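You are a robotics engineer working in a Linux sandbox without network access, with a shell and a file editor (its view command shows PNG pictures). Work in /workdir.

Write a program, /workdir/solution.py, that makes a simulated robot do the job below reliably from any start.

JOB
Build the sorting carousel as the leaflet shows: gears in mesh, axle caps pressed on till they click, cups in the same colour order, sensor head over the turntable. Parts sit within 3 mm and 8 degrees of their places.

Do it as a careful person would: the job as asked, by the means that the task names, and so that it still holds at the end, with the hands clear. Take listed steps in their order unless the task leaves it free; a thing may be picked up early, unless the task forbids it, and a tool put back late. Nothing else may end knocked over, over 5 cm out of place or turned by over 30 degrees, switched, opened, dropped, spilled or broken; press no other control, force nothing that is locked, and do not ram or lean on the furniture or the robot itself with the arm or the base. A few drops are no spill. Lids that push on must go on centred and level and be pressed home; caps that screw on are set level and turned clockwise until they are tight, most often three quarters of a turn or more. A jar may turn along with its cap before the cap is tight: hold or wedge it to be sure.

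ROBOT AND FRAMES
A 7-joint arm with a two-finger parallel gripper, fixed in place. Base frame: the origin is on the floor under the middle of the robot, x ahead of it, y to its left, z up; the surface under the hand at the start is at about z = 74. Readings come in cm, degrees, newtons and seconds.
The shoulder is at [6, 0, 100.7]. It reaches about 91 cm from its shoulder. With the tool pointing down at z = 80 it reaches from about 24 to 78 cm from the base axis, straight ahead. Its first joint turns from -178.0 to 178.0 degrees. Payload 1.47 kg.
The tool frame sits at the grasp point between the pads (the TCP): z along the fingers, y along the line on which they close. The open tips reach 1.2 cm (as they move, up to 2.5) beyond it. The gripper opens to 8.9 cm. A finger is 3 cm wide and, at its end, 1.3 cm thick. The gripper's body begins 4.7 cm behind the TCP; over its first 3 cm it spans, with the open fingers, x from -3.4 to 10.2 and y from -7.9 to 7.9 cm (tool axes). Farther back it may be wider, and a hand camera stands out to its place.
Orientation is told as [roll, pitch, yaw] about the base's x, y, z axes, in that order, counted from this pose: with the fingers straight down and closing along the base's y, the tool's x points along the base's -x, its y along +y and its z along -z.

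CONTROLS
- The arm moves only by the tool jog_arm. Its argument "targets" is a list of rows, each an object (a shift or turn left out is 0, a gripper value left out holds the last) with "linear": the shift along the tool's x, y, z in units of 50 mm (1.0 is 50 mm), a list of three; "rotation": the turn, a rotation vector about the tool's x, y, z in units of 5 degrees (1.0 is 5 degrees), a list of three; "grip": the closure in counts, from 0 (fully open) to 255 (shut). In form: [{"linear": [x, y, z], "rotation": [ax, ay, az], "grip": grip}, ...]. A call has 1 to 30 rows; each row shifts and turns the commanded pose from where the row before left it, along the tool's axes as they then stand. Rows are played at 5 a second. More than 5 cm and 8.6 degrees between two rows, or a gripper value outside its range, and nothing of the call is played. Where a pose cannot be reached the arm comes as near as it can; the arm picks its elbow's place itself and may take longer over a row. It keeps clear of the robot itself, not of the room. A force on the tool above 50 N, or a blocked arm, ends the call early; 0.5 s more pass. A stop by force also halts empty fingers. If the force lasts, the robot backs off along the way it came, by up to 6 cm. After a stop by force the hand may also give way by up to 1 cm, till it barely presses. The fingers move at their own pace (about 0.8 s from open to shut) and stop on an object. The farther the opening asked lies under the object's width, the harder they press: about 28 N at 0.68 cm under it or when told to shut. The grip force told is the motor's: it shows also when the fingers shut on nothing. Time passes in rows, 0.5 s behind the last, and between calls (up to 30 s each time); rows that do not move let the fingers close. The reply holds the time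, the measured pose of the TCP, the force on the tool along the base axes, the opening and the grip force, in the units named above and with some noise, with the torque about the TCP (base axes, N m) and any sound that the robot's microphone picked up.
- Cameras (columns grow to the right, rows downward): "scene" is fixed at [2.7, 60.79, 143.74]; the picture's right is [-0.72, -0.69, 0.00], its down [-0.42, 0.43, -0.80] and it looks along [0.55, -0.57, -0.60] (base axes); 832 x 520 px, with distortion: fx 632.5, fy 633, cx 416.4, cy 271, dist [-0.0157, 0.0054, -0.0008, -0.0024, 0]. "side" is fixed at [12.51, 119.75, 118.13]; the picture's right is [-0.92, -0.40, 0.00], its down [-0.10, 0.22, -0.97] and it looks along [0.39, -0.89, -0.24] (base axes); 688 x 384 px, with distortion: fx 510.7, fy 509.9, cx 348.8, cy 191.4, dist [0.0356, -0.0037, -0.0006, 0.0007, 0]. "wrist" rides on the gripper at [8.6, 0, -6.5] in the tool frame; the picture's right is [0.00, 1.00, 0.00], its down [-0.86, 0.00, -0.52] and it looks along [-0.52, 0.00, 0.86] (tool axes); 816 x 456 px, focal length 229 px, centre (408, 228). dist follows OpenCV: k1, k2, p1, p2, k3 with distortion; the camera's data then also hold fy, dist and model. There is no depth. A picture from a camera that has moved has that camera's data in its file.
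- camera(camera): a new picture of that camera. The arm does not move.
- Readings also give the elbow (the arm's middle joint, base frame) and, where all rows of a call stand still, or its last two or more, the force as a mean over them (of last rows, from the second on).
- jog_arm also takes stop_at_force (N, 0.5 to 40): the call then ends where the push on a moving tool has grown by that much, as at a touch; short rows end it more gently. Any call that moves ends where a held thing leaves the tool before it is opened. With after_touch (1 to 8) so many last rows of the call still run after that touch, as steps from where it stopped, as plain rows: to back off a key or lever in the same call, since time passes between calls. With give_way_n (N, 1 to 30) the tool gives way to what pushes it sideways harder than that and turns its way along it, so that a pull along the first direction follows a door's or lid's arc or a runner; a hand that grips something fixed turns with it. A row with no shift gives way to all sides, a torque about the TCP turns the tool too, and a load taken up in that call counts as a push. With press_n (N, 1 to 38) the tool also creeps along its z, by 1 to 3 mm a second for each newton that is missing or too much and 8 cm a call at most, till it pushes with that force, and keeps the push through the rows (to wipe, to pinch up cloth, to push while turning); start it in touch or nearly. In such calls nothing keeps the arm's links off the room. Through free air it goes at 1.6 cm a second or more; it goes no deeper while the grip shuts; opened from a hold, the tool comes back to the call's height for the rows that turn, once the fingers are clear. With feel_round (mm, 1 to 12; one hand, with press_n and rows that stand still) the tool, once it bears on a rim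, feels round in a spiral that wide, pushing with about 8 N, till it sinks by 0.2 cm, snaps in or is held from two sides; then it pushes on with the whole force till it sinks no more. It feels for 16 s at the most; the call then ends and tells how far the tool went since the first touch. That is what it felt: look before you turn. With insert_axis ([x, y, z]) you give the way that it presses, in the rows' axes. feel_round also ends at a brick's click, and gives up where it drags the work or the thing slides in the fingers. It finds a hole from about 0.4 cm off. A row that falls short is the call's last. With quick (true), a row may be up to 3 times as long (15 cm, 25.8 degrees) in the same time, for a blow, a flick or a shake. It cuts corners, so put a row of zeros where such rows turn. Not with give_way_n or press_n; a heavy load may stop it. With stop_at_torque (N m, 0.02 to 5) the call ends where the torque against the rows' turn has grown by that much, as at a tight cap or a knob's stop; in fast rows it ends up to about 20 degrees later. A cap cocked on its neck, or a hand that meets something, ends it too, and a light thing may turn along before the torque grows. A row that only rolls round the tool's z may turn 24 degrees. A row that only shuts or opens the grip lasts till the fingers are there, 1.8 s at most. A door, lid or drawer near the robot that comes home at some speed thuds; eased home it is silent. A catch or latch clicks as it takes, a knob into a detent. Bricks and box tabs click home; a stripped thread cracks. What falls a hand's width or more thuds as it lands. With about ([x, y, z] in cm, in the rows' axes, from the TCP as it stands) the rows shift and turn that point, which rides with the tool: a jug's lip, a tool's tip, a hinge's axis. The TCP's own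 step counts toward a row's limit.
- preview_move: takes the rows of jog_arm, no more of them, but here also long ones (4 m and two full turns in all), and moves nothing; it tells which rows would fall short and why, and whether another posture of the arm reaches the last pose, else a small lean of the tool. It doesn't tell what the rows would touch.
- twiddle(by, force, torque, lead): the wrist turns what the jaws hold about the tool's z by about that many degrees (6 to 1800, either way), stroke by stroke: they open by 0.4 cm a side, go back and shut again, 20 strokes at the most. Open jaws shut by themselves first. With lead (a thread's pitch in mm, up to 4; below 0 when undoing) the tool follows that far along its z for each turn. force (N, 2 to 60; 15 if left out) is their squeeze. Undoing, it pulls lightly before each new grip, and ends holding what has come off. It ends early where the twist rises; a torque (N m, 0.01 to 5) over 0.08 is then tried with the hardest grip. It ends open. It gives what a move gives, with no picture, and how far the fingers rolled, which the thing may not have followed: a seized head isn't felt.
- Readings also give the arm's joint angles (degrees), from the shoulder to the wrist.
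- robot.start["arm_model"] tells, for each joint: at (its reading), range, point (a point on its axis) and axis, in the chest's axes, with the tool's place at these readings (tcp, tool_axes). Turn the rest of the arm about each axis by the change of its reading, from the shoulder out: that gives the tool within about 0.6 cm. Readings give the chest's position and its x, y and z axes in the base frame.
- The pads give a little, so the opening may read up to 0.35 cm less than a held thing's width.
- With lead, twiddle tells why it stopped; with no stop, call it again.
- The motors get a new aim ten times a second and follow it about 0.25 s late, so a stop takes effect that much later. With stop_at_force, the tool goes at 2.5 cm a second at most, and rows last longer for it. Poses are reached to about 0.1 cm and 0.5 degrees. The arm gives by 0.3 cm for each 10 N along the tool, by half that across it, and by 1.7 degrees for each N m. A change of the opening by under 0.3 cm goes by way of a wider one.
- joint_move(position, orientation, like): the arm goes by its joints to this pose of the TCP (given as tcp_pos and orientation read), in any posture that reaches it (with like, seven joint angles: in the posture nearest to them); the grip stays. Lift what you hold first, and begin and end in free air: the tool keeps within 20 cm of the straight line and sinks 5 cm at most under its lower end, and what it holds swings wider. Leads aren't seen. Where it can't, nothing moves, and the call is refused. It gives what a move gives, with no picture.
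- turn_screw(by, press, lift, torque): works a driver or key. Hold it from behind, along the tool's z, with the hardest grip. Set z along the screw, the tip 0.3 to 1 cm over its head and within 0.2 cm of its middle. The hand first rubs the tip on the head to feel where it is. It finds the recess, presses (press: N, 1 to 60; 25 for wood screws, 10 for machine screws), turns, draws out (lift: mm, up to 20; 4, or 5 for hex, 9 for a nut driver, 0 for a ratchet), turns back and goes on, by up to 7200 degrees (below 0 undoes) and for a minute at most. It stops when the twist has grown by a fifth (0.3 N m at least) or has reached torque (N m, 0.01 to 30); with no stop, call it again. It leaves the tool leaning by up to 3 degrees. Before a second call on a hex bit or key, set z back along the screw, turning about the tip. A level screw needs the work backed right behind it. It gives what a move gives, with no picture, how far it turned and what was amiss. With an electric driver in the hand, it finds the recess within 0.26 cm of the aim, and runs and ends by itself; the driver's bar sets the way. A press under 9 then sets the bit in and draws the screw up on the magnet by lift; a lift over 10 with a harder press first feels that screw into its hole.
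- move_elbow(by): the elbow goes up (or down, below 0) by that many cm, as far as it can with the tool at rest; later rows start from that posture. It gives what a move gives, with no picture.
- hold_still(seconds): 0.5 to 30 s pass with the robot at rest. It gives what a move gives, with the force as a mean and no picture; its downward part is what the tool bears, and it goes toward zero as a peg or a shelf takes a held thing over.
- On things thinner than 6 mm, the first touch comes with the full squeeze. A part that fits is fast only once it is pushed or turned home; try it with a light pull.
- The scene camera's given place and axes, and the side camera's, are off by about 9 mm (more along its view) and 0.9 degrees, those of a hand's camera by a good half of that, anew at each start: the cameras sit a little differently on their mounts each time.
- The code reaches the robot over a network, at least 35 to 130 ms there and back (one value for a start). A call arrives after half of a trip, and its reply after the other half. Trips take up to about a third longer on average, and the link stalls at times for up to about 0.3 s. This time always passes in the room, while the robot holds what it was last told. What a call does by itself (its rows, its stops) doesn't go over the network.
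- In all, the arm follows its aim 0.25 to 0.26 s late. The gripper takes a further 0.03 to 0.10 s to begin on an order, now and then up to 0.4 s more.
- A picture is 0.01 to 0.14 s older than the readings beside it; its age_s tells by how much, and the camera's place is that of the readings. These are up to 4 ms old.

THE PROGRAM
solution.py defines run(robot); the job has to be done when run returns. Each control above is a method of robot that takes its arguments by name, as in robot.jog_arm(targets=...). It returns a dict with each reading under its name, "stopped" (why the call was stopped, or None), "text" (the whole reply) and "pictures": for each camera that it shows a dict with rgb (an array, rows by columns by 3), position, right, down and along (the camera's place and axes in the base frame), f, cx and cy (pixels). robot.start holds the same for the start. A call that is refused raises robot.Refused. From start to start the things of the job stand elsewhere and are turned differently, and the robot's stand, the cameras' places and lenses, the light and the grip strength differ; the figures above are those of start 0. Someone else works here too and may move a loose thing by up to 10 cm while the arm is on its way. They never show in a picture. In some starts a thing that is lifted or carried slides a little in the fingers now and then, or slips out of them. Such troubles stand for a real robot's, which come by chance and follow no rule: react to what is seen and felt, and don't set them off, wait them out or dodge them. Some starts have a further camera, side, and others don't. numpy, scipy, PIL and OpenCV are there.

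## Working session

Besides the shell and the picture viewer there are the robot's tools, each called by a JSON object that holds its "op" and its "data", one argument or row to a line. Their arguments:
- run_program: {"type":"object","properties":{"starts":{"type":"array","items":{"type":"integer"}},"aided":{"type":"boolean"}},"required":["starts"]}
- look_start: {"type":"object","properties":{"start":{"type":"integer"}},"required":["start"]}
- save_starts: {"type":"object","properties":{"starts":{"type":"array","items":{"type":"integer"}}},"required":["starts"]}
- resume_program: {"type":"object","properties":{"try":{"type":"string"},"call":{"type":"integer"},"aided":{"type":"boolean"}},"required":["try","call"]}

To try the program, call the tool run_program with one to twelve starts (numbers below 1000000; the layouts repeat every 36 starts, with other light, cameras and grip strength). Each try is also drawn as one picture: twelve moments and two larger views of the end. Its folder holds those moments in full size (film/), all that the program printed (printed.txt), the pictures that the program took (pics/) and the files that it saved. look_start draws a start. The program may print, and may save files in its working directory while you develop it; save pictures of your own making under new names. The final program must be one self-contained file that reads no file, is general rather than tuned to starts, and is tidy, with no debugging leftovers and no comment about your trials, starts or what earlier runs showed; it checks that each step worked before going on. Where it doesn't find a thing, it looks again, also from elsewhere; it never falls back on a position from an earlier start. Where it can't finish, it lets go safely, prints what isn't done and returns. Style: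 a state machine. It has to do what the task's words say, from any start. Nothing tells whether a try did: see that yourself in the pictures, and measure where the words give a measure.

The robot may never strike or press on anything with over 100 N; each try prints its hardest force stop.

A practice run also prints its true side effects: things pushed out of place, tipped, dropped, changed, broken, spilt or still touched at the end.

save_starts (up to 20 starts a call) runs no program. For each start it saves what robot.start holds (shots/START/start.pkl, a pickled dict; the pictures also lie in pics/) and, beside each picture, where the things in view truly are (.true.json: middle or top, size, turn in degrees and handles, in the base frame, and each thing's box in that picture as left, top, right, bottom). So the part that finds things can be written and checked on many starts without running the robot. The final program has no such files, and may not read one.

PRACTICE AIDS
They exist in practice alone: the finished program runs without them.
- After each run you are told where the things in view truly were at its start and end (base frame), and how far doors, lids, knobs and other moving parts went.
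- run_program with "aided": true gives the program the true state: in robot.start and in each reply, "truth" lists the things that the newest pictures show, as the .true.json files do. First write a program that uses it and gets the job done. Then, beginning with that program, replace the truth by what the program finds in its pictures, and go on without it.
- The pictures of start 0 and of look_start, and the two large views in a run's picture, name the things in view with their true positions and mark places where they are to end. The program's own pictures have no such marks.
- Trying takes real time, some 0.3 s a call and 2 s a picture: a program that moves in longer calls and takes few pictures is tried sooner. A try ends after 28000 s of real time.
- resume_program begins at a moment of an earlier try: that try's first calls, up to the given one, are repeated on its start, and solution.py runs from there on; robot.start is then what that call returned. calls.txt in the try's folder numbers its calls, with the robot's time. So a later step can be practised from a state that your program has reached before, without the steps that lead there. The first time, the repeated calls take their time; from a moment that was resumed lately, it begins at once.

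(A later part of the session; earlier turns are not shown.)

```bash
cd /workdir && cat src/50_world.py src/40_arm.py
```

```text
# ---------------------------------------------------------------- what is where

def columns(tops, spacing=1.5):
    """Points that stand for upright things, given points on their tops."""
    return np.vstack([tops[tops[:, 2] - drop > TABLE] - drop * UP for drop in np.arange(0, 30, spacing)])


def bulk(shape, pose):
    """Points on the outside of a thing."""
    tops = [pose(rim.points) for rim in shape.rims]
    for solid in shape.solids:
        corners = pose(solid.corners)
        outline = level(cv2.convexHull(corners[:, :2].astype(np.float32))[:, 0], corners[:, 2].max())
        middle = outline.mean(0)
        for share in np.arange(1, 0, -1 / length(outline - middle).max()):
            tops.append(along_loop(middle + share * (outline - middle), 0.25 if share == 1 else 1.0)[0])
    tops = np.vstack(tops)
    return columns(tops[np.unique((tops / 0.3).round(), axis=0, return_index=True)[1]])


class World:
    """The plate, the parts on and around it, and a map of the bare table."""

    XS, YS = np.arange(-70, 70.0), np.arange(-45, 45.0)

    def __init__(self, plate, table_colour):
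        self.plate, self.table_colour = plate, table_colour
        self.loose, self.built = [], {}
        self.cells = plate(level(np.array(list(itertools.product(self.XS, self.YS))), 0))
        self.bare = self.off_plate(self.cells) < 1.5
        self.seen = self.bare.copy()

    def off_plate(self, points):
        return (abs(self.plate.inverse()(points)[..., :2]) - np.divide(PLATE_SIZE, 2)).max(-1)

    @property
    def near_edge(self):
        """Where the table ends toward the robot, as y in the plate's frame."""
        return self.YS[np.argmax(self.bare.reshape(len(self.XS), -1).sum(0) > 30)]

    def assembly(self, but=None):
        return [(PLATE, self.plate)] + [(part.kind.shape, part.pose) for part in self.built.values() if part is not but]

    @property
    def caps(self):
        return [name for name in self.built if name.startswith('cap')]

    def off_square(self, name):
        """The least turn that would set a part square to the plate."""
        return wrap(self.plate.yaw - self.built[name].pose.yaw, 90)

    def turn_built(self, name, angle):
        """Takes note that a part has turned on its axle, and with the turntable its cups."""
        axle = self.built[name].pose.t
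        for other, part in self.built.items():
            if other == name or name == 'turntable' and other.endswith('cup'):
                part.pose = part.pose.turned((0, 0, angle), axle)

    def note(self, view, kinds, reach=25):
        """Takes from a picture where loose parts of these kinds lie, and where, within reach, the table is bare."""
        masks, near = colour_masks(view, self.table_colour), length(self.cells - view.camera.t) < reach
        self.seen |= near & view.shows(self.cells)
        self.bare |= near & view.mask_at(masks['table'], view.project(self.cells)[None])[0]
        self.loose = [part for part in self.loose if not self.is_gone(part, view, masks)]
        on_table = self.plate.inverse()(view.on_plane(view.pixels, TABLE))[..., 1] > self.near_edge
        known = view.fill([self.plate(SLAB)] + [part.corners for part in self.built.values()])
        beside = cv2.dilate(known, np.ones((3, 3))) == 0
        masks['ground'] = masks['table'] | ~on_table | ~beside
        for kind, zone in itertools.product(kinds, (beside, beside & on_table)):
            for part in find_parts(view, masks, zone, kind, lambda place: self.is_news(kind, place, view)):
                self.add(part)
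        return masks

    def unexplained(self, view, kind):
        """A map of a kind's colour: 1 where nothing known accounts for it, -1 where it is absent, else 0."""
        alike = [part.corners for part in (*self.loose, *self.built.values()) if part.kind.colour == kind.colour]
        new = cv2.dilate(view.fill(alike), np.ones((5, 5))) == 0
        for height in (0, 2):
            cells = self.plate.inverse()(view.on_plane(view.pixels, TABLE + height))[..., :2] - (self.XS[0], self.YS[0])
            new &= view.mask_at(self.bare.reshape(len(self.XS), -1), cells[..., ::-1])
        masks = colour_masks(view, self.table_colour, self.plate_in(view))
        return np.float32(np.where(mask_of(kind, masks), new, -1.0 * view.open_view))

    def plate_in(self, view):
        """The pixels at which nothing known covers the plate."""
        covered = view.fill(part.corners for part in self.built.values())
        return (view.fill([self.plate(SLAB)]) > covered) & view.open_view

    def measure(self, views, kind, place):
        """The part that lies near a place. For a dark one the plate is brightened, so that its edges show there."""
        patches = [self.unexplained(view, kind) for view in views]
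        for view in views if kind.colour == 'dark' else ():
            plate = self.plate_in(view)
            if plate.any():
                view.smooth[plate] += 25 * blueness(view, plate)[plate, None]
        return fit_fallen(views, patches, kind, place, self.assembly())

    def hides(self, place, eye):
        """Whether the assembly hides a place from the eye."""
        return any(shape.hides(pose.inverse()([place]), pose.inverse()(eye), 0.3)[0] for shape, pose in self.assembly())

    def suspects(self, view, kind):
        """A score and a place for each thing in a picture that may be a part of this kind that isn't known."""
        known = [part.middle for part in self.loose if part.kind is kind]
        self.note(view, [kind])
        for part in tuple(self.loose):
            if part.kind is kind and all(length(part.middle - old) > 1 for old in known):
                self.take(part)
        patches, found = self.unexplained(view, kind), []
        for pixel in spots_in(view, patches, kind.shape):
            places = [view.on_plane(pixel, TABLE + height) for height in (1.5, 4.5, 7.5)]
            score, pose = max((place_by_patches([view], [patches], kind.shape, attitudes(kind)[-1], place, 1)[0]
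                               for place in places if place is places[0] or self.off_plate(place) < 2), key=first)
            found.append((score, pose(kind.shape.middle)))
        return [(score, place) for score, place in found if score > 0.53 and self.in_work_area(place)]

    @staticmethod
    def is_gone(part, view, masks):
        """Whether bare table shows in a part's place. In a flat view it takes more, as shiny sides mirror the table."""
        inside = (view.silhouette(part.kind.shape, part.pose) > 0) & view.open_view
        enough = np.interp(unit(view.camera.t - part.middle)[2], (0.6, 0.85), (0.93, 0.6))
        return view.shows(part.middle[None])[0] and inside.sum() > 40 and masks['table'][inside].mean() > enough

    def in_work_area(self, place):
        x, y, _ = self.plate.inverse()(place)
        return abs(x) < 55 and self.near_edge - 0.5 < y < 28

    def is_news(self, kind, place, view):
        distance = length(place - view.camera.t)
        known = any(length((part.middle - place)[:2]) < 0.8 and part.sureness > 0.7 and part.distance < 1.4 * distance
                    or part.covers(place) and part.sureness > 0.7 and part.kind is not kind for part in self.loose)
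        return self.in_work_area(place) and distance < 50 and self.off_plate(place) > 0 and not known

    def add(self, part):
        """Remembers a part, unless something surer is known to be in its place, or its like right beside it."""
        beside = 0.9 * np.ptp(part.kind.shape.corners, axis=0).max()
        rivals = [old for old in self.loose if old.covers(part.middle) or part.covers(old.middle)
                  or old.kind is part.kind and length(old.middle - part.middle) < beside]
        if all(part.sureness + 0.15 * (old.kind is part.kind) > old.sureness for old in rivals):
            self.loose = [old for old in self.loose if old not in rivals] + [part]

    def under(self, part):
        """The cells of the map that a part or its shadow covers."""
        return cKDTree(bulk(part.kind.shape, part.pose)[:, :2]).query(self.cells[:, :2], distance_upper_bound=2)[0] < 2

    def take(self, part):
        self.loose = [other for other in self.loose if other is not part]
        self.bare |= self.under(part)

    def free_spots(self):
        """Places on the table within easy reach, and how far each is from anything else or from the table's edge."""
        taken = cKDTree(np.vstack([self.cells[~self.bare], self.obstacles()])[:, :2])
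        spots = self.cells.reshape(len(self.XS), -1, 3)[::3, ::3].reshape(-1, 3)
        spots = spots[abs(length((spots - SHOULDER)[:, :2]) - 53) < 13]
        return spots, taken.query(spots[:, :2])[0]

    def obstacles(self, but=None):
        """Points on the plate and on the parts."""
        things = self.assembly(but) + [(part.kind.shape, part.pose) for part in self.loose if part is not but]
        return np.vstack([bulk(shape, pose) for shape, pose in things])

    def surroundings(self):
        """Points on the unknown things that border the bare table.

        They count as tall, except behind the plate, where the leaflet leans back, and except
        for small islands. The table's near edge has only air beyond it.
        """
        free = np.any([self.bare] + [self.under(part) for part in self.loose], axis=0)
        taken = (~free & self.seen).reshape(len(self.XS), -1) & (self.YS > self.near_edge + 2)
        taken = cv2.morphologyEx(taken.view(np.uint8), cv2.MORPH_OPEN, np.ones((2, 2)))
        depth = cv2.distanceTransform(taken, cv2.DIST_L2, 3)
        _, patch, stats, _ = cv2.connectedComponentsWithStats(taken)
        behind = (self.YS > PLATE_SIZE[1] / 2 + 2) & (abs(self.XS) < 25)[:, None]
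        heights = np.where(behind, np.minimum(1.8 * depth + 1, 25), 25 * (depth < 2.5)) * taken
        heights = np.minimum(heights, np.where(stats[patch, cv2.CC_STAT_AREA] < 60, 3.5, 25))
        heights[::2, ::2] = heights[1::2, 1::2] = 0
        return columns((self.cells + heights.reshape(-1, 1) * UP)[heights.ravel() > 0], 3.0)

    @property
    def ceiling(self):
        """A height above everything on the plate."""
        return max(pose(shape.corners)[:, 2].max() for shape, pose in self.assembly()) + 1.3


# ---------------------------------------------------------------- the arm

SHOULDER = np.array([6.0, 0.0, 100.7])
UPPER_ARM, FOREARM, WRIST_OFFSET, WRIST_RADIUS, HAND_LENGTH = 29.8, 35.1, 7.6, 5.5, 24.7
FINGERS_DOWN = np.diag([-1.0, 1.0, -1.0])
WIDEST, SHUT = 8.85, 255
OPENINGS, CLOSURES = (0, 0.81, 1.88, 3.69, 5.4, 7.21, WIDEST), (SHUT, 230, 200, 150, 100, 50, 0)
GIVE = np.array([0.015, 0.015, 0.03])


class Trouble(Exception):
    """A step did not go as it should."""


def pointing(position, axis, twist):
    """A tool pose; at twist 0 the camera is on the side away from the robot."""
    outward = heading(position - SHOULDER)
    swing = np.cross(-UP, axis)
    lean = turn(unit(swing) * np.degrees(np.arctan2(length(swing), -axis[2])))
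    return Pose(lean @ leaning(outward, 0) @ turn((0, 0, twist)), position)


def leaning(side, lean):
    """A tool attitude with the camera toward a side; as the fingers lean that way, the camera rises."""
    return np.c_[toward(side), toward(side - 90), -UP] @ turn((0, lean, 0))


def reaching(position, lean, twist):
    """A tool pose that leans away from the robot."""
    return pointing(position, leaning(heading(position - SHOULDER), lean)[:, 2], twist)


def viewpoint(place, lean, twist=0, height=19):
    """A tool pose over a place, or as near to it as is easy to reach, that leans away from the robot."""
    outward = toward(heading(place - SHOULDER))
    distance = np.clip((place - SHOULDER) @ outward, 32, 68)
    return reaching(SHOULDER * (1, 1, 0) + distance * outward + (TABLE + height) * UP, lean, twist)


def twist_of(tool):
    return heading(pointing(tool.t, tool.R[:, 2], 0).R.T @ tool.R[:, 0])


def glide(start, end, step=4.0):
    """Tool poses, one for each row, that ease from start to end without winding up the wrist."""
    before, after = twist_of(start), twist_of(end)
    turning = (abs(after - before - heading(end.t - SHOULDER) + heading(start.t - SHOULDER))
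               + 65 * length(end.R[:, 2] - start.R[:, 2]))
    need = max(length(end.t - start.t) / step, turning / 7)
    while True:
        k = np.arange(int(need + 2.6))
        shares = np.minimum(np.minimum(k + 1, len(k) - k) / 2.5, 1).cumsum()
        poses = [pointing(start.t + f * (end.t - start.t), unit(start.R[:, 2] + f * (end.R[:, 2] - start.R[:, 2])),
                          before + f * (after - before)) for f in shares / shares[-1]]
        if all(length(turn_between(a.R, b.R)) < 8.3 for a, b in zip([start] + poses, poses)):
            return poses
        need += 2


def hoist(start, end):
    """The rows, if any are needed, from a pose to one straight above or below it."""
    return glide(start, end) if abs(end.t[2] - start.t[2]) > 0.05 else []


def back_off(tool, rise):
    """The tool drawn back along its own axis till it is that much higher."""
    return tool.moved(tool.R[:, 2] * rise / tool.R[2, 2])


def above(tool, rise):
    """The tool raised by so much in the plane between its fingers."""
    way = UP - tool.R[2, 1] * tool.R[:, 1]
    return tool.moved(way * rise / way[2])


def penalty(value, easy, limit):
    """0 up to easy, 1 at the limit, and prohibitive beyond it."""
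    share = max(0.0, (value - easy) / (limit - easy))
    return share ** 2 if share <= 1 else 10 * share


def strain(tool):
    """A cost for nearness to the ends of the arm's reach and of its wrist joints."""
    axis = tool.R[:, 2]
    wrist = flange = tool.t - HAND_LENGTH * axis
    for _ in range(3):
        span, ahead = length(wrist - SHOULDER), unit(wrist - SHOULDER)
        along = (UPPER_ARM ** 2 - FOREARM ** 2 + span ** 2) / (2 * span)
        elbow = SHOULDER + along * ahead + np.sqrt(max(UPPER_ARM ** 2 - along ** 2, 0)) * unit(UP - ahead[2] * ahead)
        forearm = unit(wrist - elbow)
        outward = unit(forearm - (forearm @ axis) * axis)
        wrist = flange - WRIST_OFFSET * outward
    span, bend = length(wrist - SHOULDER), np.degrees(np.arccos(forearm @ axis))
    roll = max(abs(heading(outward @ tool.R)), abs(twist_of(tool)))
    return penalty(span, 61.5, 64.2) + penalty(-span, -24, -16) + 2 * penalty(-bend, -25, 0) + penalty(roll, 110, 155)


def hand_boxes(opening):
    """Low and high corners of boxes round finger, link, palm, camera and wrist (the half with y > 0)."""
    tip, y = tip_reach(opening), opening / 2
    boxes = np.array([(-1.5, y, tip - 5, 1.5, y + 1.3, tip), (-1.9, y, tip - 7, 1.9, y + 3.6, tip - 3.3),
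                      (-3.5, -5.5, -15, 3.5, 5.5, -4.7), (0, -4.6, -12, 10.3, 4.6, -4.7), (-5, -5, -30, 5, 5, -15)])
    return boxes[:, :3], boxes[:, 3:]


def hand_bodies(opening):
    return [box((a[0], b[0]), (-b[1], b[1]), (a[2], b[2])) for a, b in zip(*hand_boxes(opening))]


def hand_corners(opening):
    return np.vstack(hand_bodies(opening))


def clearance(tool, opening, points):
    """The distance from the hand to the nearest of the points; below 0 if one is inside it."""
    if not len(points):
        return np.inf
    own = tool.R.T @ (points - tool.t).T
    own[1] = abs(own[1])
    low, high = hand_boxes(opening)
    outside = np.maximum(low[..., None] - own, own - high[..., None])
    return (np.sqrt((np.maximum(outside, 0) ** 2).sum(1)) + np.minimum(outside.max(1), 0)).min()


def room_along(way, points):
    return min(clearance(tool, WIDEST / 2, points) for tool in way)


def room_for(tool, opening, points):
    """The clearance of the hand and of the wrist's joint, on whichever side that stands; exact up to 1 cm."""
    own = tool.inverse()(points)
    radius = length(own[:, :2])
    joint = np.hypot(radius - WRIST_OFFSET, own[:, 2] + HAND_LENGTH).min() - WRIST_RADIUS
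    return min(joint, clearance(tool, opening, points[(radius < 12.5) & (own[:, 2] < 3.5)]))


class Arm:
    """The robot's controls in terms of poses.

    aim is the commanded pose, pose the measured one; caps_on counts the caps heard to snap on and not to pop loose.
    """

    def __init__(self, robot):
        self.robot, self.mount, self.asked_opening, self.caps_on = robot, GIVEN_MOUNT, WIDEST, 0
        self.read(robot.start)
        self.aim = self.pose

    def read(self, reply):
        attitude = Rotation.from_euler('xyz', reply['orientation'], degrees=True).as_matrix()
        self.pose = Pose(attitude @ FINGERS_DOWN, reply['tcp_pos'])
        self.opening, self.force = reply['opening'], np.array(reply['contact_force'])
        self.stopped, self.joints = reply['stopped'], reply['joint angles']
        self.heard = ' '.join(line for line in reply['text'].splitlines() if line.startswith('heard'))
        self.caps_on += self.heard.count('snap') - self.heard.count('pop')

    def view_of(self, reply):
        return View(reply['pictures']['wrist'], self.pose, self.opening, self.mount)

    def look(self):
        return self.view_of(self.robot.camera(camera='wrist'))

    def play(self, poses, **options):
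        """Plays one row for each pose. Tells whether all of them were played."""
        for done in range(0, len(poses), 30):
            rows, way = [], length(poses[-1].t - self.aim.t)
            for pose in poses[done:done + 30]:
                rows.append({'linear': ((pose.t - self.aim.t) @ self.aim.R / 5).round(5).tolist(),
                             'rotation': (turn_between(self.aim.R, pose.R) @ self.aim.R / 5).round(5).tolist(),
                             'grip': self.grip})
                self.aim = pose
            self.read(self.robot.jog_arm(targets=rows, **options))
            unloaded = self.pose.moved(-self.pose.R @ (GIVE * (self.force @ self.pose.R)))
            miss, slant = unloaded.t - self.aim.t, turn_between(self.aim.R, self.pose.R)
            if self.stopped or length(miss) > 0.9 or length(slant) > 2.5 or 'press_n' in options:
                self.aim = unloaded
                return False
            if length(self.force) < 3 and way > 0.01:
                self.aim = self.aim.turned(0.3 * slant, self.aim.t).moved(0.55 * miss)
        return True

    def follow(self, poses, **options):
        """Goes through free air and comes to rest."""
        if not self.play(poses + poses[-1:], **options):
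            if self.stopped or length(self.aim.t - poses[-1].t) > 4 or not self.play(glide(self.aim, poses[-1], 1.5)):
                raise Trouble(f'the arm did not get there ({self.stopped})')

    def move(self, goal, step=4.0):
        self.follow(glide(self.aim, goal, step))

    def settle(self, goal, within=0.08):
        """Corrects a small miss."""
        for _ in range(4):
            if length(self.pose.t - goal.t) > within and length(self.force) < 3:
                self.play(glide(self.aim, goal, 0.2))

    def creep(self, goal, force, step=0.3):
        """Goes slowly, and only till something pushes back. Tells whether it got there."""
        return self.play(glide(self.aim, goal, step), stop_at_force=force)

    def feel_in(self):
        """Pushes straight down with a steady force, and feels round for a hole."""
        self.play([self.aim] * 3, press_n=12, feel_round=4, insert_axis=(-self.aim.R[2]).round(4).tolist())

    def ease(self):
        """Takes the load off the tool."""
        self.play(glide(self.aim, self.pose, 0.3))

    @property
    def grip(self):
        return int(np.interp(self.asked_opening, OPENINGS, CLOSURES))

    def ask_opening(self, opening):
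        """The fingers go to this opening during the next move."""
        self.asked_opening = min(opening, WIDEST)

    def set_opening(self, opening):
        self.ask_opening(opening)
        self.play([self.aim])

    @property
    def contorted(self):
        return abs(self.joints[2]) > 110 or abs(self.joints[4]) > 135

    def unwind(self, position):
        """Brings the arm to its plain posture, elbow up and camera outward, with the tool at a position."""
        outward = heading(position - SHOULDER)
        self.read(self.robot.joint_move(position=position.tolist(), orientation=[0, 0, wrap(outward + 180)],
                                        like=[outward, 0, 0, 100, 0, 80, 0]))
        self.aim = self.pose

    def tidy_elbow(self):
        if abs(self.joints[2]) > 45:
            self.read(self.robot.move_elbow(by=8))
```

```bash
cd /workdir && grep -n "def fit_turn" -A22 src/35_find.py; grep -n "def fit_seated" -A22 src/35_find.py; cat dev/harness.py dev/build.sh dev/last.py; ls; ls runs 2>/dev/null | tail -5; nproc
```

```text
313:def fit_turn(view, part, others):
314-    """Fits the turn of a part that sits on its axle."""
315-    kind, period = part.kind, part.kind.pitch or part.kind.period
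316-    turned = spun(part.pose, kind.shape, np.arange(-period / 2, period / 2, 2))
317-    fit = max((fit_edges([view], kind.shape, on_level(start), np.zeros(3), (0.1, 0.1, 30), others=others)
318-               for start in (part.pose, best_start(view, kind.shape, turned, 0, others))), key=lambda fit: fit.match)
319-    if kind.pitch:
320-        fit.pose = turned_to_square(view, kind, fit.pose, others)
321-    return fit
322-
323-
324-def fit_seated(view, step, seat, height, others):
325-    """Fits a part that is on its guide, about this high above its seat."""
326-    spreads = (step.play, step.play, 0.15, 0.2 + 12 * step.play, 0.2 + 25 * step.play, 4 if step.kind.period else 0.01)
327-
328-    def fit(droop):
329-        def model(n):
330-            return seat @ Pose(turn((n[3], n[4] + droop, n[5])), n[:3] + height * UP), None
331-
332-        return fit_edges([view], step.kind.shape, model, np.zeros(6), spreads, (4, 3, 3, 2, 2, 1.5, 1.5), others)
333-
334-    return max((fit(droop) for droop in step.droop), key=lambda fit: fit.match)
335-
324:def fit_seated(view, step, seat, height, others):
325-    """Fits a part that is on its guide, about this high above its seat."""
326-    spreads = (step.play, step.play, 0.15, 0.2 + 12 * step.play, 0.2 + 25 * step.play, 4 if step.kind.period else 0.01)
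327-
328-    def fit(droop):
329-        def model(n):
330-            return seat @ Pose(turn((n[3], n[4] + droop, n[5])), n[:3] + height * UP), None
331-
332-        return fit_edges([view], step.kind.shape, model, np.zeros(6), spreads, (4, 3, 3, 2, 2, 1.5, 1.5), others)
333-
334-    return max((fit(droop) for droop in step.droop), key=lambda fit: fit.match)
335-
336-
337-def pinch_point(opening):
338-    return np.array([0, 0, tip_reach(opening) - 0.5])
339-
340-
341-def refit_held(view, kind, held, opening, slide):
342-    """Fits a part between the fingers, expected within slide cm of held, a pose in the tool's frame.
343-
344-    The part can slide along the pads and swing about the line on which they close; a gear can also spin a little.
345-    """
346-    def model(n):


# ================= development harness =================
import glob as _glob, json as _json, os as _os, pickle as _pickle, time as _time, traceback as _tb
np.set_printoptions(suppress=True, linewidth=200, precision=2)
_cfg = _json.load(open('/workdir/tmp/cfg.json'))
_logf = open('log.txt', 'w') if '/runs/' in _os.getcwd() else None


def _log(*a):
    print(*a, file=_logf, flush=True)


class _Spy:
    def __init__(self, robot, n=0):
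        self.r, self.start, self.Refused, self.n, self.last = robot, robot.start, robot.Refused, n, robot.start
        self.b = None

    def __getattr__(self, name):
        def call(**k):
            t = _time.time()
            r = getattr(self.r, name)(**k)
            self.n += 1
            if name == 'camera':
                pic = r['pictures'][k['camera']]
                a = self.b.arm
                v = a.view_of(r)
                _pickle.dump(dict(pic=pic, tool=(v.tool.R, v.tool.t), opening=a.opening, mount=(a.mount.R, a.mount.t), truth=r.get('truth')), open(f'v{self.n:03d}.pkl', 'wb'))
                _log(f'    #{self.n} camera off', (np.array(pic['position']) - a.pose.t) @ a.pose.R - GIVEN_MOUNT.t, f'{_time.time() - t:.1f}s')
            else:
                self.last = r
                extra = [l for l in r['text'].split('\n') if l.split(':')[0] not in ('time_s', 'tcp_pos', 'orientation', 'contact_force', 'wrist_torque', 'opening', 'finger_force', 'joint angles', 'elbow', 'chest position', 'chest axes', "joints allow a turn about the tool's z of")]
                opts = {a: b for a, b in k.items() if a not in ('targets', 'insert_axis', 'like', 'position')}
                _log(f'    #{self.n} {name[:4]}', len(k.get('targets', ())), opts or '', 't', r['time_s'], r['tcp_pos'], 'err', np.array(r['tcp_pos']) - self.b.arm.aim.t, 'F', r['contact_force'], 'o', r['opening'], 'j37', r['joint angles'][2], r['joint angles'][6], 'J', [round(j) for j in r['joint angles']], f'{_time.time() - t:.1f}s', ' | '.join(extra))
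            return r
        return call


def _dump(b, state, spy):
    robot, b.arm.robot = b.arm.robot, None
    step, b.step = b.step, b.step and b.step.name

    class P(_pickle.Pickler):
        def persistent_id(self, o):
            if isinstance(o, Kind):
                return ('kind', o.name)
            if isinstance(o, (Pose, Part, Grasp, World, Arm, Fit)):
                return ('obj', type(o).__name__, id(o), o.__dict__)
    with open(f's{spy.n:03d}.pkl', 'wb') as f:
        P(f).dump((b.__dict__, state, spy.n))
    b.arm.robot, b.step = robot, step


def _load(path, robot):
    objs = {}

    class U(_pickle.Unpickler):
        def persistent_load(self, p):
            if p[0] == 'kind':
                return KINDS[p[1]]
            if p[2] not in objs:
                objs[p[2]] = globals()[p[1]].__new__(globals()[p[1]])
                objs[p[2]].__dict__.update(p[3])
            return objs[p[2]]
    d, state, n = U(open(path, 'rb')).load()
    b = Builder.__new__(Builder)
    b.__dict__.update(d)
    b.step = next((s for s in STEPS if s.name == b.step), None)
    b.arm.robot = robot
    b.__dict__.setdefault('vain_presses', 0); b.arm.__dict__.setdefault('caps_on', len(b.world.caps) if b.world else 0)
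    b.arm.__dict__.pop('grip', None); b.arm.__dict__.setdefault('asked_opening', WIDEST); b.__dict__.setdefault('aside', b.__dict__.get('fallen'))
    return b, state, n


def _rel(a, c, b):
    m = b.step.kind.shape.middle
    return np.r_[(c.pose(m) - a.pose(m)) @ b.arm.pose.R, turn_between(a.pose.R, c.pose.R) @ b.arm.pose.R[:, 1]]


_rec = {}


def _watch(owner, name):
    inner = owner[name] if isinstance(owner, dict) else getattr(owner, name)

    def outer(*a, **k):
        r = inner(*a, **k)
        _rec.setdefault(name, []).append((r, a))
        return r
    owner.__setitem__(name, outer) if isinstance(owner, dict) else setattr(owner, name, outer)


for _n in ('calibrate', 'fit_turn', 'fit_held', 'fit_seated', 'fit_fallen'):
    _watch(globals(), _n)
for _n in ('picking', 'placing'):
    _watch(Planner, _n)
_watch(Trouble, '__init__')


def _report(b, name):
    try:
        w = b.world
        last = lambda n: _rec[n][-1][0]
        if name == 'calibrate':
            return f'match {last("calibrate")[0].match:.2f} {last("calibrate")[0].numbers} plate {w.plate.t} {w.plate.yaw:.2f}'
        if name == 'survey':
            return '; '.join(f'{p.kind.name} {p.middle[:2].round(1)} {p.sureness:.2f}' for p in w.loose)
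        if name in ('approach', 'rescue'):
            t = b.part.pose @ b.grasp.tool
            cost = next((r[0] for r, a in _rec['picking'] if r[2] is b.grasp), -1)
        if name == 'approach':
            return f'{b.part.middle} yaw {b.part.pose.yaw:.1f} sure {b.part.sureness:.2f} cost {cost:.2f} lean {np.degrees(np.arccos(-t.R[2, 2] * .99999)):.0f}{"ASIDE" * b.aside} twist {twist_of(t):.0f}'
        if name == 'carry':
            text = f'cost {last("placing")[0]:.2f} drop {b.drop} twist {twist_of(b.seat @ b.grasp.tool):.0f}'
            if 'fit_held' in _rec:
                h = last('fit_held')
                text += f' still {h[0].match:.2f} n={h[0].count} {h[0].numbers} slid {h[1].match:.2f} {_rel(*h, b)}'
            return text
        if name == 'examine':
            p = last('fit_fallen')
            return f'sure {p.sureness:.2f} at {w.plate.inverse()(p.middle)} askew {p.kind.askew(p.pose.R):.0f} low {p.corners[:, 2].min() - TABLE:.2f}'
        if name == 'rescue':
            c, lean, h = setting(b.part.kind, b.grasp)
            return f'cost {cost:.2f} lean {np.degrees(np.arctan2(t.R[2, 0], -t.R[2, 2])):.0f} slant {t.R[2, 1]:.2f} twist {twist_of(t):.0f} put {c:.1f} lean {lean} askew {b.part.kind.askew(leaning(0, lean) @ b.grasp.tool.R.T):.0f}'
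        if name == 'scan':
            return ' '.join(f'{s:.2f}{p.round(1)}' for s, p in sorted(b.suspects, key=first, reverse=True)[:4])
        if name in ('insert', 'snap'):
            return f'gap {b.gap():.2f}'
        if name == 'check':
            return f'match {[round(f.match, 2) for f, a in _rec["fit_seated"]]} n={_rec["fit_seated"][-3][0].count} {_rec["fit_seated"][-3][0].numbers}'
        if name == 'finish':
            return '; '.join(f'{a[1].name} {f.match:.2f}/{f.count}' for f, a in _rec['fit_seated'])
        if name == 'inspect' and b.step.mates:
            return 'match ' + ','.join(f'{f.match:.2f}' for f, a in _rec['fit_turn'])
    except Exception as e:
        return 'no report ' + type(e).__name__[:3]
    return ''


if _cfg.get('patch'):
    exec(open('/workdir/tmp/' + _cfg['patch']).read())


def run(robot):
    spy = _Spy(robot)
    only = _cfg.get('only', {}).get(_os.getcwd().split('start')[-1])
    if only:
        STEPS[:] = [s for s in STEPS if any(s.name.startswith(o) for o in only)]
    _log('began', _time.ctime())
    if robot.start.get('time_s') != 0:
        b, name, spy.n = _load(_cfg['resume'], spy)
        name = _cfg.get('state') or name
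    else:
        b, name = Builder(spy), 'find_plate'
    spy.b = b
    t0 = _time.time()
    try:
        while name:
            if name == 'choose' and b.step.name == _cfg.get('stop'):
                break
            t = _time.process_time()
            nxt = b.advance(getattr(b, name)) if hasattr(b, 'advance') else getattr(b, name)()
            _log(f'{name} [{b.step and b.step.name}] ->{spy.n} cpu {_time.process_time() - t:.1f}', _report(b, name))
            name = nxt and nxt.__name__
            for _, a in _rec.get('__init__', ()):
                _log('TROUBLE', a[1])
            _rec.clear()
            _dump(b, name, spy)
    except Exception:
        _log(_tb.format_exc())
        print(_tb.format_exc()[-600:])
    try:
        r = robot.camera(camera='scene')
        if r.get('truth'):
            _pickle.dump(r['truth'], open('end_truth.pkl', 'wb'))
    except Exception:
        pass
    print('real', round(_time.time() - t0), 'calls', spy.n)
#!/bin/bash
# build.sh [cfg-json] : with a config, the development harness is appended
cd /workdir; cat src/*.py > solution.py
if [ -n "$1" ]; then echo "$1" > tmp/cfg.json; cat dev/harness.py >> solution.py; fi
python -m pyflakes solution.py 2>/dev/null | grep -v "redefinition of unused 'run'"; python -c "import solution"
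import sys,glob,cv2,numpy as np
sys.path.insert(0,'dev')
from mont import mont
ims=[]
for r in sys.argv[1:]:
    f=sorted(glob.glob(f'runs/{r}/pics/*wrist.png'))[-1]
    im=cv2.imread(f)[30:260,200:580]
    im=np.clip(255*(im/255.)**0.7,0,255).astype(np.uint8)
    im=cv2.resize(im,None,fx=2,fy=2,interpolation=cv2.INTER_CUBIC)
    cv2.putText(im,r,(5,18),0,0.6,(0,0,255),2)
    ims.append(im)
mont(ims,'tmp/a.png',cols=2)
dev
pics
runs
shots
solution.py
src
start0
tmp
039_start120
039_start136
039_start137
039_start141
039_start142
2
```

```bash
cd /workdir && sed -n 75,166p src/30_vision.py; grep -n "def on_level" -A8 src/35_find.py; grep -n "def spun" -A8 src/35_find.py; grep -n "def best_start" -A16 src/35_find.py; sed -n 290,312p src/35_find.py; grep -n "^class Part" -A30 src/*.py | cut -d- -f3-; find runs -name 'v*.pkl' -size +1k | wc -l; ls runs/039_start115 runs/039_start115/pics | head -20
```

```text
        return cv2.remap(mask.view(np.uint8), grid[..., 0], grid[..., 1], cv2.INTER_NEAREST) > 0

    def shows(self, points):
        return self.mask_at(self.open_view, self.project(points)[None])[0]

    def sample(self, pixels):
        grid = pixels.astype(np.float32)
        return cv2.remap(self.smooth, grid[..., 0], grid[..., 1], cv2.INTER_LINEAR, borderMode=cv2.BORDER_REPLICATE)

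    def contrast(self, pixels, normals, shades, span=0.7):
        """The step in colour across edges; the last axis but one runs over the edges."""
        step = self.sample(pixels - span * normals) - self.sample(pixels + span * normals)
        return np.where(step @ np.ones(3, np.float32) * shades >= 0, length(step) / np.sqrt(3), 0.0)

    def edges(self, shape, pose, others=()):
        """The shape's visible edge points (own frame), their picture normals and shades."""
        eye = self.camera.t
        own, directions, outward, shades = shape.edges(pose.inverse()(eye))
        if not len(own):
            return own, np.zeros((0, 2)), shades
        points = pose(own)
        seen = self.shows(points)
        for other, place in others:
            back = place.inverse()
            seen[seen] = ~other.hides(back(points[seen]), back(eye), 0.0)
        pixels = self.project(points)
        along = unit(self.project(pose(own + 0.01 * directions)) - pixels)
        normals = np.c_[along[:, 1], -along[:, 0]]
        out = self.project(pose(own + 0.01 * outward)) - pixels
        normals *= np.where((normals * out).sum(1) < 0, -1, 1)[:, None]
        return own[seen], normals[seen], shades[seen]

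    def nearest_edges(self, pixels, normals, shades, reach):
        """How far along each normal the picture's edge lies, a weight for it, and whether it darkens there."""
        offsets = np.linspace(-reach, reach, int(4 * reach) + 1)
        strength = self.contrast(pixels + offsets[:, None, None] * normals, normals[None], shades)
        inner = strength[1:-1]
        peaks = np.where((inner > strength[:-2]) & (inner >= strength[2:]), inner, 0)
        nearness = np.exp(-(offsets[1:-1, None] / (0.8 * reach)) ** 2)
        k, i = np.argmax(np.sqrt(peaks) * nearness, axis=0), np.arange(len(pixels))
        before, top, after = strength[k, i], strength[k + 1, i], strength[k + 2, i]
        fraction = np.clip(0.5 * (before - after) / np.minimum(before - 2 * top + after, -1e-6), -0.5, 0.5)
        miss = offsets[k + 1] + fraction * (offsets[1] - offsets[0])
        inside, outside = self.sample(pixels + (miss + [[-1], [1]])[..., None] * normals).mean(-1)
        return miss, peaks[k, i] / (peaks[k, i] + 15), np.tanh((inside - outside) / 10)


class Fit:
    """A shape's pose in a picture. match is the share of its edges that the picture bears out."""

    def __init__(self, pose, match, count, numbers):
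        self.pose, self.match, self.count, self.numbers = pose, match, count, numbers


def fit_edges(views, shape, model, numbers, spreads, reaches=(3, 3, 2, 2, 1.5, 1.5), others=()):
    """Moves a shape till its edges lie on those in the pictures.

    model(numbers) gives the shape's pose and the camera's mount (None: as it is); spreads say
    how far each number is expected to lie from zero. One more unknown is the blur's bloom, by
    which every edge appears shifted toward its darker side.
    """
    numbers, stiffness = np.array(numbers, float), np.array([*spreads, 0.25]) ** -2
    match = count = 0
    for reach in reaches:
        pose, mount = model(numbers)
        nudged = [model(numbers + 1e-3 * e) for e in np.eye(len(numbers))]
        rows = []
        for view in views:
            view.mount = mount or view.mount
            own, normals, shades = view.edges(shape, pose, others)
            if len(own) >= 10:
                pixels = view.project(pose(own))
                miss, weight, darkening = view.nearest_edges(pixels, normals, shades, reach)
                slopes = [((view.project(p(own), m) - pixels) * normals).sum(1) / 1e-3 for p, m in nudged]
                rows.append(np.column_stack([miss, weight, *slopes, darkening]))
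        if not rows:
            return Fit(pose, 0.0, 0, numbers)
        rows = np.vstack(rows)
        miss, weight, slope, left = rows[:, 0], rows[:, 1], rows[:, 2:], rows[:, 0]
        for _ in range(4):
            w = weight / (1 + (left / (0.3 * reach)) ** 2) ** 2
            step = np.linalg.solve(slope.T * w @ slope + np.diag(stiffness),
                                   slope.T * w @ miss - stiffness * [*numbers, 0])
            left = miss - slope @ step
        numbers += step[:-1]
        match, count = float(np.mean((abs(left) < 0.8) & (weight > 0.25))), len(miss)
    return Fit(model(numbers)[0], match, count, numbers)


def on_level(pose):
    """A model for fit_edges: the pose shifted along x and y, and turned about the vertical."""
    return lambda n: (pose.turned((0, 0, n[2]), pose.t).moved((n[0], n[1], 0)), None)
123:def spun(pose, shape, angles):
124-    return [pose.turned((0, 0, angle), pose(shape.middle)) for angle in angles]
125-
126-
127-def with_teeth_spun(kind, poses):
128-    """These poses and, for a gear, the same a third of a tooth to either side."""
129-    spins = (0, -kind.pitch / 3, kind.pitch / 3) if kind.pitch else (0,)
130-    return [pose @ standing(0, 0, 0, spin) for pose in poses for spin in spins]
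131-
105:def best_start(view, shape, poses, reach, others=()):
106-    """Of these poses, each shifted by up to reach cm, the one on the strongest edges."""
107-    stride = max(1.0, reach / 3 * view.focal / length(poses[0](shape.middle) - view.camera.t))
108-    shifts = stride * np.array(list(itertools.product(range(-3, 4) if reach else [0], repeat=2)))
109-    best, best_score = poses[0], 0
110-    for pose in poses:
111-        own, normals, shades = view.edges(shape, pose, others)
112-        if len(own) < 10:
113-            continue
114-        contrast = view.contrast(view.project(pose(own)) + shifts[:, None], normals[None], shades, 0.7 * stride)
115-        scores = (contrast / (contrast + 20)).mean(1)
116-        if scores.max() > best_score:
117-            middle = pose(shape.middle)
118-            shifted = view.on_plane(view.project(middle) + shifts[scores.argmax()], middle[2])
119-            best, best_score = pose.moved(shifted - middle), scores.max()
120-    return best
121-
        fit = fit_edges(views, shape, model, np.zeros(7), [0.5] * 3 + [10] * 4, (3, 3, 3, 2, 2, 1.5, 1.5), others)
        colour = np.mean([standing_out(view, patch, shape, fit.pose, still) for view, patch in zip(views, patches)])
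        part = Part(kind, fit.pose, fit.match * np.interp(colour, (0.35, 0.7), (0, 1)), distance)
        holes = 1 + 0.2 * max(hollowness(view, shape, fit.pose) for view in views)
        afloat = np.interp(part.corners[:, 2].min() - TABLE, (-1, -0.12), (0.6, 1))
        return part.sureness * np.sqrt(fit.count) * holes * afloat, part

    def best_of(starts):
        if kind.name == 'turntable':
            starts = [best_start(views[1], shape, [start @ standing(0, 0, 0, spin) for spin in range(0, 90, 3)], 0)
                      for start in starts]
        return max(map(refined, with_teeth_spun(kind, starts)), key=first)

    starts = [pose for band in bands for _, pose in place_by_patches(views, patches, shape, band, place, 0.8)[:2]]
    evidence, part = best_of(starts + [fit_resting(view, kind, kind.ready(place), others).pose for view in views])
    for _ in range(4):
        before = evidence
        evidence, part = max((evidence, part), best_of(look_alikes(kind, part.pose)), key=first)
        if evidence <= 1.04 * before:
            break
    return part


src/35_find.py:86:class Part:
    """A part where it was last seen; sureness is 0 to 1, distance that of the camera then."""

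    def __init__(self, kind, pose, sureness=1.0, distance=0.0):
        self.kind, self.pose, self.sureness, self.distance = kind, pose, sureness, distance

    @property
    def corners(self):
        return self.pose(self.kind.shape.corners)

    @property
    def middle(self):
        return self.pose(self.kind.shape.middle)

    def covers(self, point):
        footprint = cv2.convexHull(self.corners[:, :2].astype(np.float32))
        return cv2.pointPolygonTest(footprint, (float(point[0]), float(point[1])), True) > -0.4


def best_start(view, shape, poses, reach, others=()):
    """Of these poses, each shifted by up to reach cm, the one on the strongest edges."""
    stride = max(1.0, reach / 3 * view.focal / length(poses[0](shape.middle) - view.camera.t))
    shifts = stride * np.array(list(itertools.product(range(-3, 4) if reach else [0], repeat=2)))
    best, best_score = poses[0], 0
    for pose in poses:
        own, normals, shades = view.edges(shape, pose, others)
        if len(own) < 10:
            continue
        contrast = view.contrast(view.project(pose(own)) + shifts[:, None], normals[None], shades, 0.7 * stride)
        scores = (contrast / (contrast + 20)).mean(1)
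        if scores.max() > best_score:
5697
runs/039_start115:ls: cannot access 'runs/039_start115/pics': No such file or directory
```

```bash
cd /workdir && for d in runs/*/; do if [ -s $d/log.txt ] && grep -q '^finish' $d/log.txt; then echo -n "$(basename $d) "; fi; done; echo; d=$(for d in runs/*/; do if [ -s $d/log.txt ] && grep -q '^finish' $d/log.txt; then echo $d; fi; done | tail -1); echo $d; tail -8 $d/log.txt | cut -c1-250; ls $d | tail -20; cat dev/base.py; cat dev/judge.py | head -40; sed -n 1,40p src/30_vision.py
```

```text
015_start1 015_start6 015_start7 016_start8 016_start9 017_start14 017_start18 017_start19 017_start20 018_start10 018_start11 019_start11 019_start14 020_start12 020_start13 021_start15 021_start16 021_start17 021_start21 021_start22 021_start5 023_start9 024_start2 024_start4 
runs/024_start4/
    #622 jog_ 1  t 1996.7 [66.98, -1.26, 87.23] err [-0.02  0.04  0.03] F [0.5, 0.1, -0.1] o 8.84 j37 -20.8 95.8 0.5s mean force: [-0.15, -0.07, 0.03]
release [cap for the small gear] ->622 cpu 0.0 
    #623 camera off [-0.01 -0.02 -0.02] 1.0s
check [cap for the small gear] ->623 cpu 0.2 match [0.5, 0.25, 0.25] n=136 [-0.    0.   -0.02 -0.   -0.07 -0.  ]
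next_step [None] ->623 cpu 0.0 
    #624 jog_ 23  t 2002.4 [53.99, 4.52, 93.93] err [ 0.01 -0.09 -0.07] F [0.7, 0.1, 0.5] o 8.84 j37 -10.9 2.5 1.8s 
    #625 camera off [ 0.01 -0.01 -0.02] 1.1s
finish [None] ->625 cpu 0.1 no report Key
v538.pkl
v540.pkl
v543.pkl
v548.pkl
v550.pkl
v562.pkl
v564.pkl
v575.pkl
v577.pkl
v579.pkl
v581.pkl
v583.pkl
v597.pkl
v599.pkl
v601.pkl
v603.pkl
v605.pkl
v610.pkl
v623.pkl
v625.pkl
import numpy as np, cv2, time, pickle, os
from scipy.spatial.transform import Rotation as Rot
R0=np.diag([-1.,1,-1])
def rot_of(o): return Rot.from_euler('xyz',o,degrees=True).as_matrix()@R0
def pose_of(r): return np.array(r['tcp_pos'],float),rot_of(r['orientation'])
class Arm:
    def __init__(s,robot):
        s.r=robot; s.last=robot.start; s.grip=0; s.log=[]
    def rows(s,p0,Ra,p1,Rb,step=4.5,astep=8):
        rv=Rot.from_matrix(Ra.T@Rb).as_rotvec()
        n=max(1,int(np.ceil(max(np.linalg.norm(p1-p0)/step,np.degrees(np.linalg.norm(rv))/astep))))
        out=[]
        for i in range(n):
            Rc=Ra@Rot.from_rotvec(rv*i/n).as_matrix()
            out.append({'linear':(Rc.T@(p1-p0)/n/5).tolist(),'rotation':(np.degrees(rv)/n/5).tolist(),'grip':s.grip})
        return out
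    def jog(s,rows,**k):
        t=time.time()
        for i in range(0,len(rows),30):
            s.last=s.r.jog_arm(targets=rows[i:i+30],**k)
        print('jog',len(rows),k,'t',s.last['time_s'],s.last['tcp_pos'],s.last['orientation'],s.last['contact_force'],s.last['opening'],s.last['stopped'],list(s.last.get('pictures',{})),round(time.time()-t,2))
        return s.last
    def go(s,p,o=(0,0,0),step=4.5,**k):
        p0,Ra=pose_of(s.last)
        return s.jog(s.rows(p0,Ra,np.array(p,float),rot_of(o),step),**k)
    def snap(s,name,cam='wrist'):
        t=time.time()
        r=s.r.camera(camera=cam)
        pic=dict(r['pictures'][cam]); 
        d={k:v for k,v in r.items() if k!='pictures'}; d['pic']=pic
        pickle.dump(d,open(name+'.pkl','wb'))
        cv2.imwrite(name+'.png',pic['rgb'][:,:,::-1])
        print('snap',name,round(time.time()-t,2))
        return r
"""stdin: 'truly, at the end' lines. Prints errors of each part against its place, from the mast and the large gear."""
import sys,re,numpy as np
def wrap(a,p): return (a+p/2)%p-p/2
AX={'large gear':(-3.53,0),'medium gear':(2.67,-2.03),'small gear':(6.02,1.0),'pinion':(9.34,-0.78)}
T={'large gear':32,'medium gear':20,'small gear':16,'pinion':14}
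for line in sys.stdin:
    if not line.strip(): continue
    tag,_,line=line.partition('|')
    P=[(n.strip(),np.array(eval(p)),float(t)) for n,p,t in re.findall(r'([a-z ]+) middle (\[[^\]]+\]), turned (-?[\d.]+)',line)]
    D={n:(p,t) for n,p,t in P}
    yaw=np.degrees(np.arctan2(*(D['pinion'][0]-D['square mast'][0])[1::-1]))+2.08
    yaw=round(yaw/5)*5
    c,s=np.cos(np.radians(yaw)),np.sin(np.radians(yaw)); R=np.array([[c,-s],[s,c]])
    o=np.mean([D[n][0][:2]-R@AX[n] for n in AX],0)
    loc=lambda p:np.r_[R.T@(p[:2]-o),p[2]]
    err={}
    for n,z in zip(AX,(78.3,76.9,76.9,78.3)):
        err[n]=np.linalg.norm(loc(D[n][0])-[*AX[n],z])
        err['bush '+n]=min(np.linalg.norm(loc(p)-[*AX[n],75.7]) for m,p,t in P if m=='brass bush')
    err['turntable']=np.linalg.norm(loc(D['turntable'][0])-[*AX['large gear'],80.8])
    for k,n in enumerate(('red','green','blue','yellow')):
        a=np.radians(45+90*k); err[n]=np.linalg.norm(loc(D[n+' sorting cup'][0])-[-3.53+4.3*np.cos(a),4.3*np.sin(a),81])
    err['mast']=np.linalg.norm(loc(D['square mast'][0])-[-12.0,0,80.1]); err['head']=np.linalg.norm(loc(D['sensor head'][0])-[-9.75,0,84.5])
    err['crank']=np.linalg.norm(loc(D['crank handle'][0])-[9.34,-2.2,81.1])
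    ang={'turntable':wrap(D['turntable'][1]-yaw,90),'crank':wrap(D['crank handle'][1]-yaw+90,360),'head':wrap(D['sensor head'][1]-yaw,360),'mast':wrap(D['square mast'][1]-yaw,90)}
    mesh=[]
    for a,b in zip(list(AX),list(AX)[1:]):
        ln=np.degrees(np.arctan2(*(np.subtract(AX[b],AX[a]))[::-1]))+yaw
        mesh.append(round(float(wrap((ln-D[a][1])*T[a]/360+(ln+180-D[b][1])*T[b]/360-0.5,1)),2))
    w=max(err,key=err.get)
    print(tag,'yaw',yaw,'worst',w,round(err[w],2),{k:round(v) for k,v in ang.items()},'mesh phase',mesh)


# ---------------------------------------------------------------- fitting shapes to pictures

GIVEN_MOUNT = Pose(np.array([[0, -0.8562, -0.5167], [1, 0, 0], [0, -0.5167, 0.8562]]), (8.62, 0, -6.455))


def tip_reach(opening):
    """How far the fingertips, which swing on links, reach beyond the grasp point."""
    return float(np.sqrt(5.5 ** 2 - (opening / 2 - 0.89) ** 2) - 3.0)


def finger_bodies(opening):
    """The pads, fingers, links and palm that stand in the wrist camera's picture."""
    tip, y = tip_reach(opening), opening / 2
    bodies = [box((-3.8, 3.8), (-5.5, 5.5), (-8, -4.9))]
    for side in (1, -1):
        bodies.append(box((-1.5, 1.5), side * np.array([y, y + 0.75]), (tip - 3, tip)))
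        bodies.append(box((-1.5, 1.5), side * np.array([y, y + 1.5]), (tip - 5, tip - 1)))
        bodies.append(np.vstack([box((-1.9, 1.9), side * np.array([y, y + 3.8]), (tip - 6, tip - 3.8)),
                                 box((-1.9, 1.9), side * np.array([1.0, 5.0]), (-7, -6))]))
    return bodies


class View:
    """A wrist picture, with the tool's pose and the camera's mount on the tool."""

    def __init__(self, picture, tool, opening, mount):
        self.rgb = np.asarray(picture['rgb'], np.float32)
        self.focal = picture['f']
        self.centre = np.array([picture['cx'], picture['cy']]) - 0.5
        self.tool, self.mount = tool, mount
        self.fingers = finger_bodies(opening)
        self.smooth = cv2.GaussianBlur(self.rgb, (0, 0), 0.6)

    @property
    def camera(self):
        return self.tool @ self.mount
```

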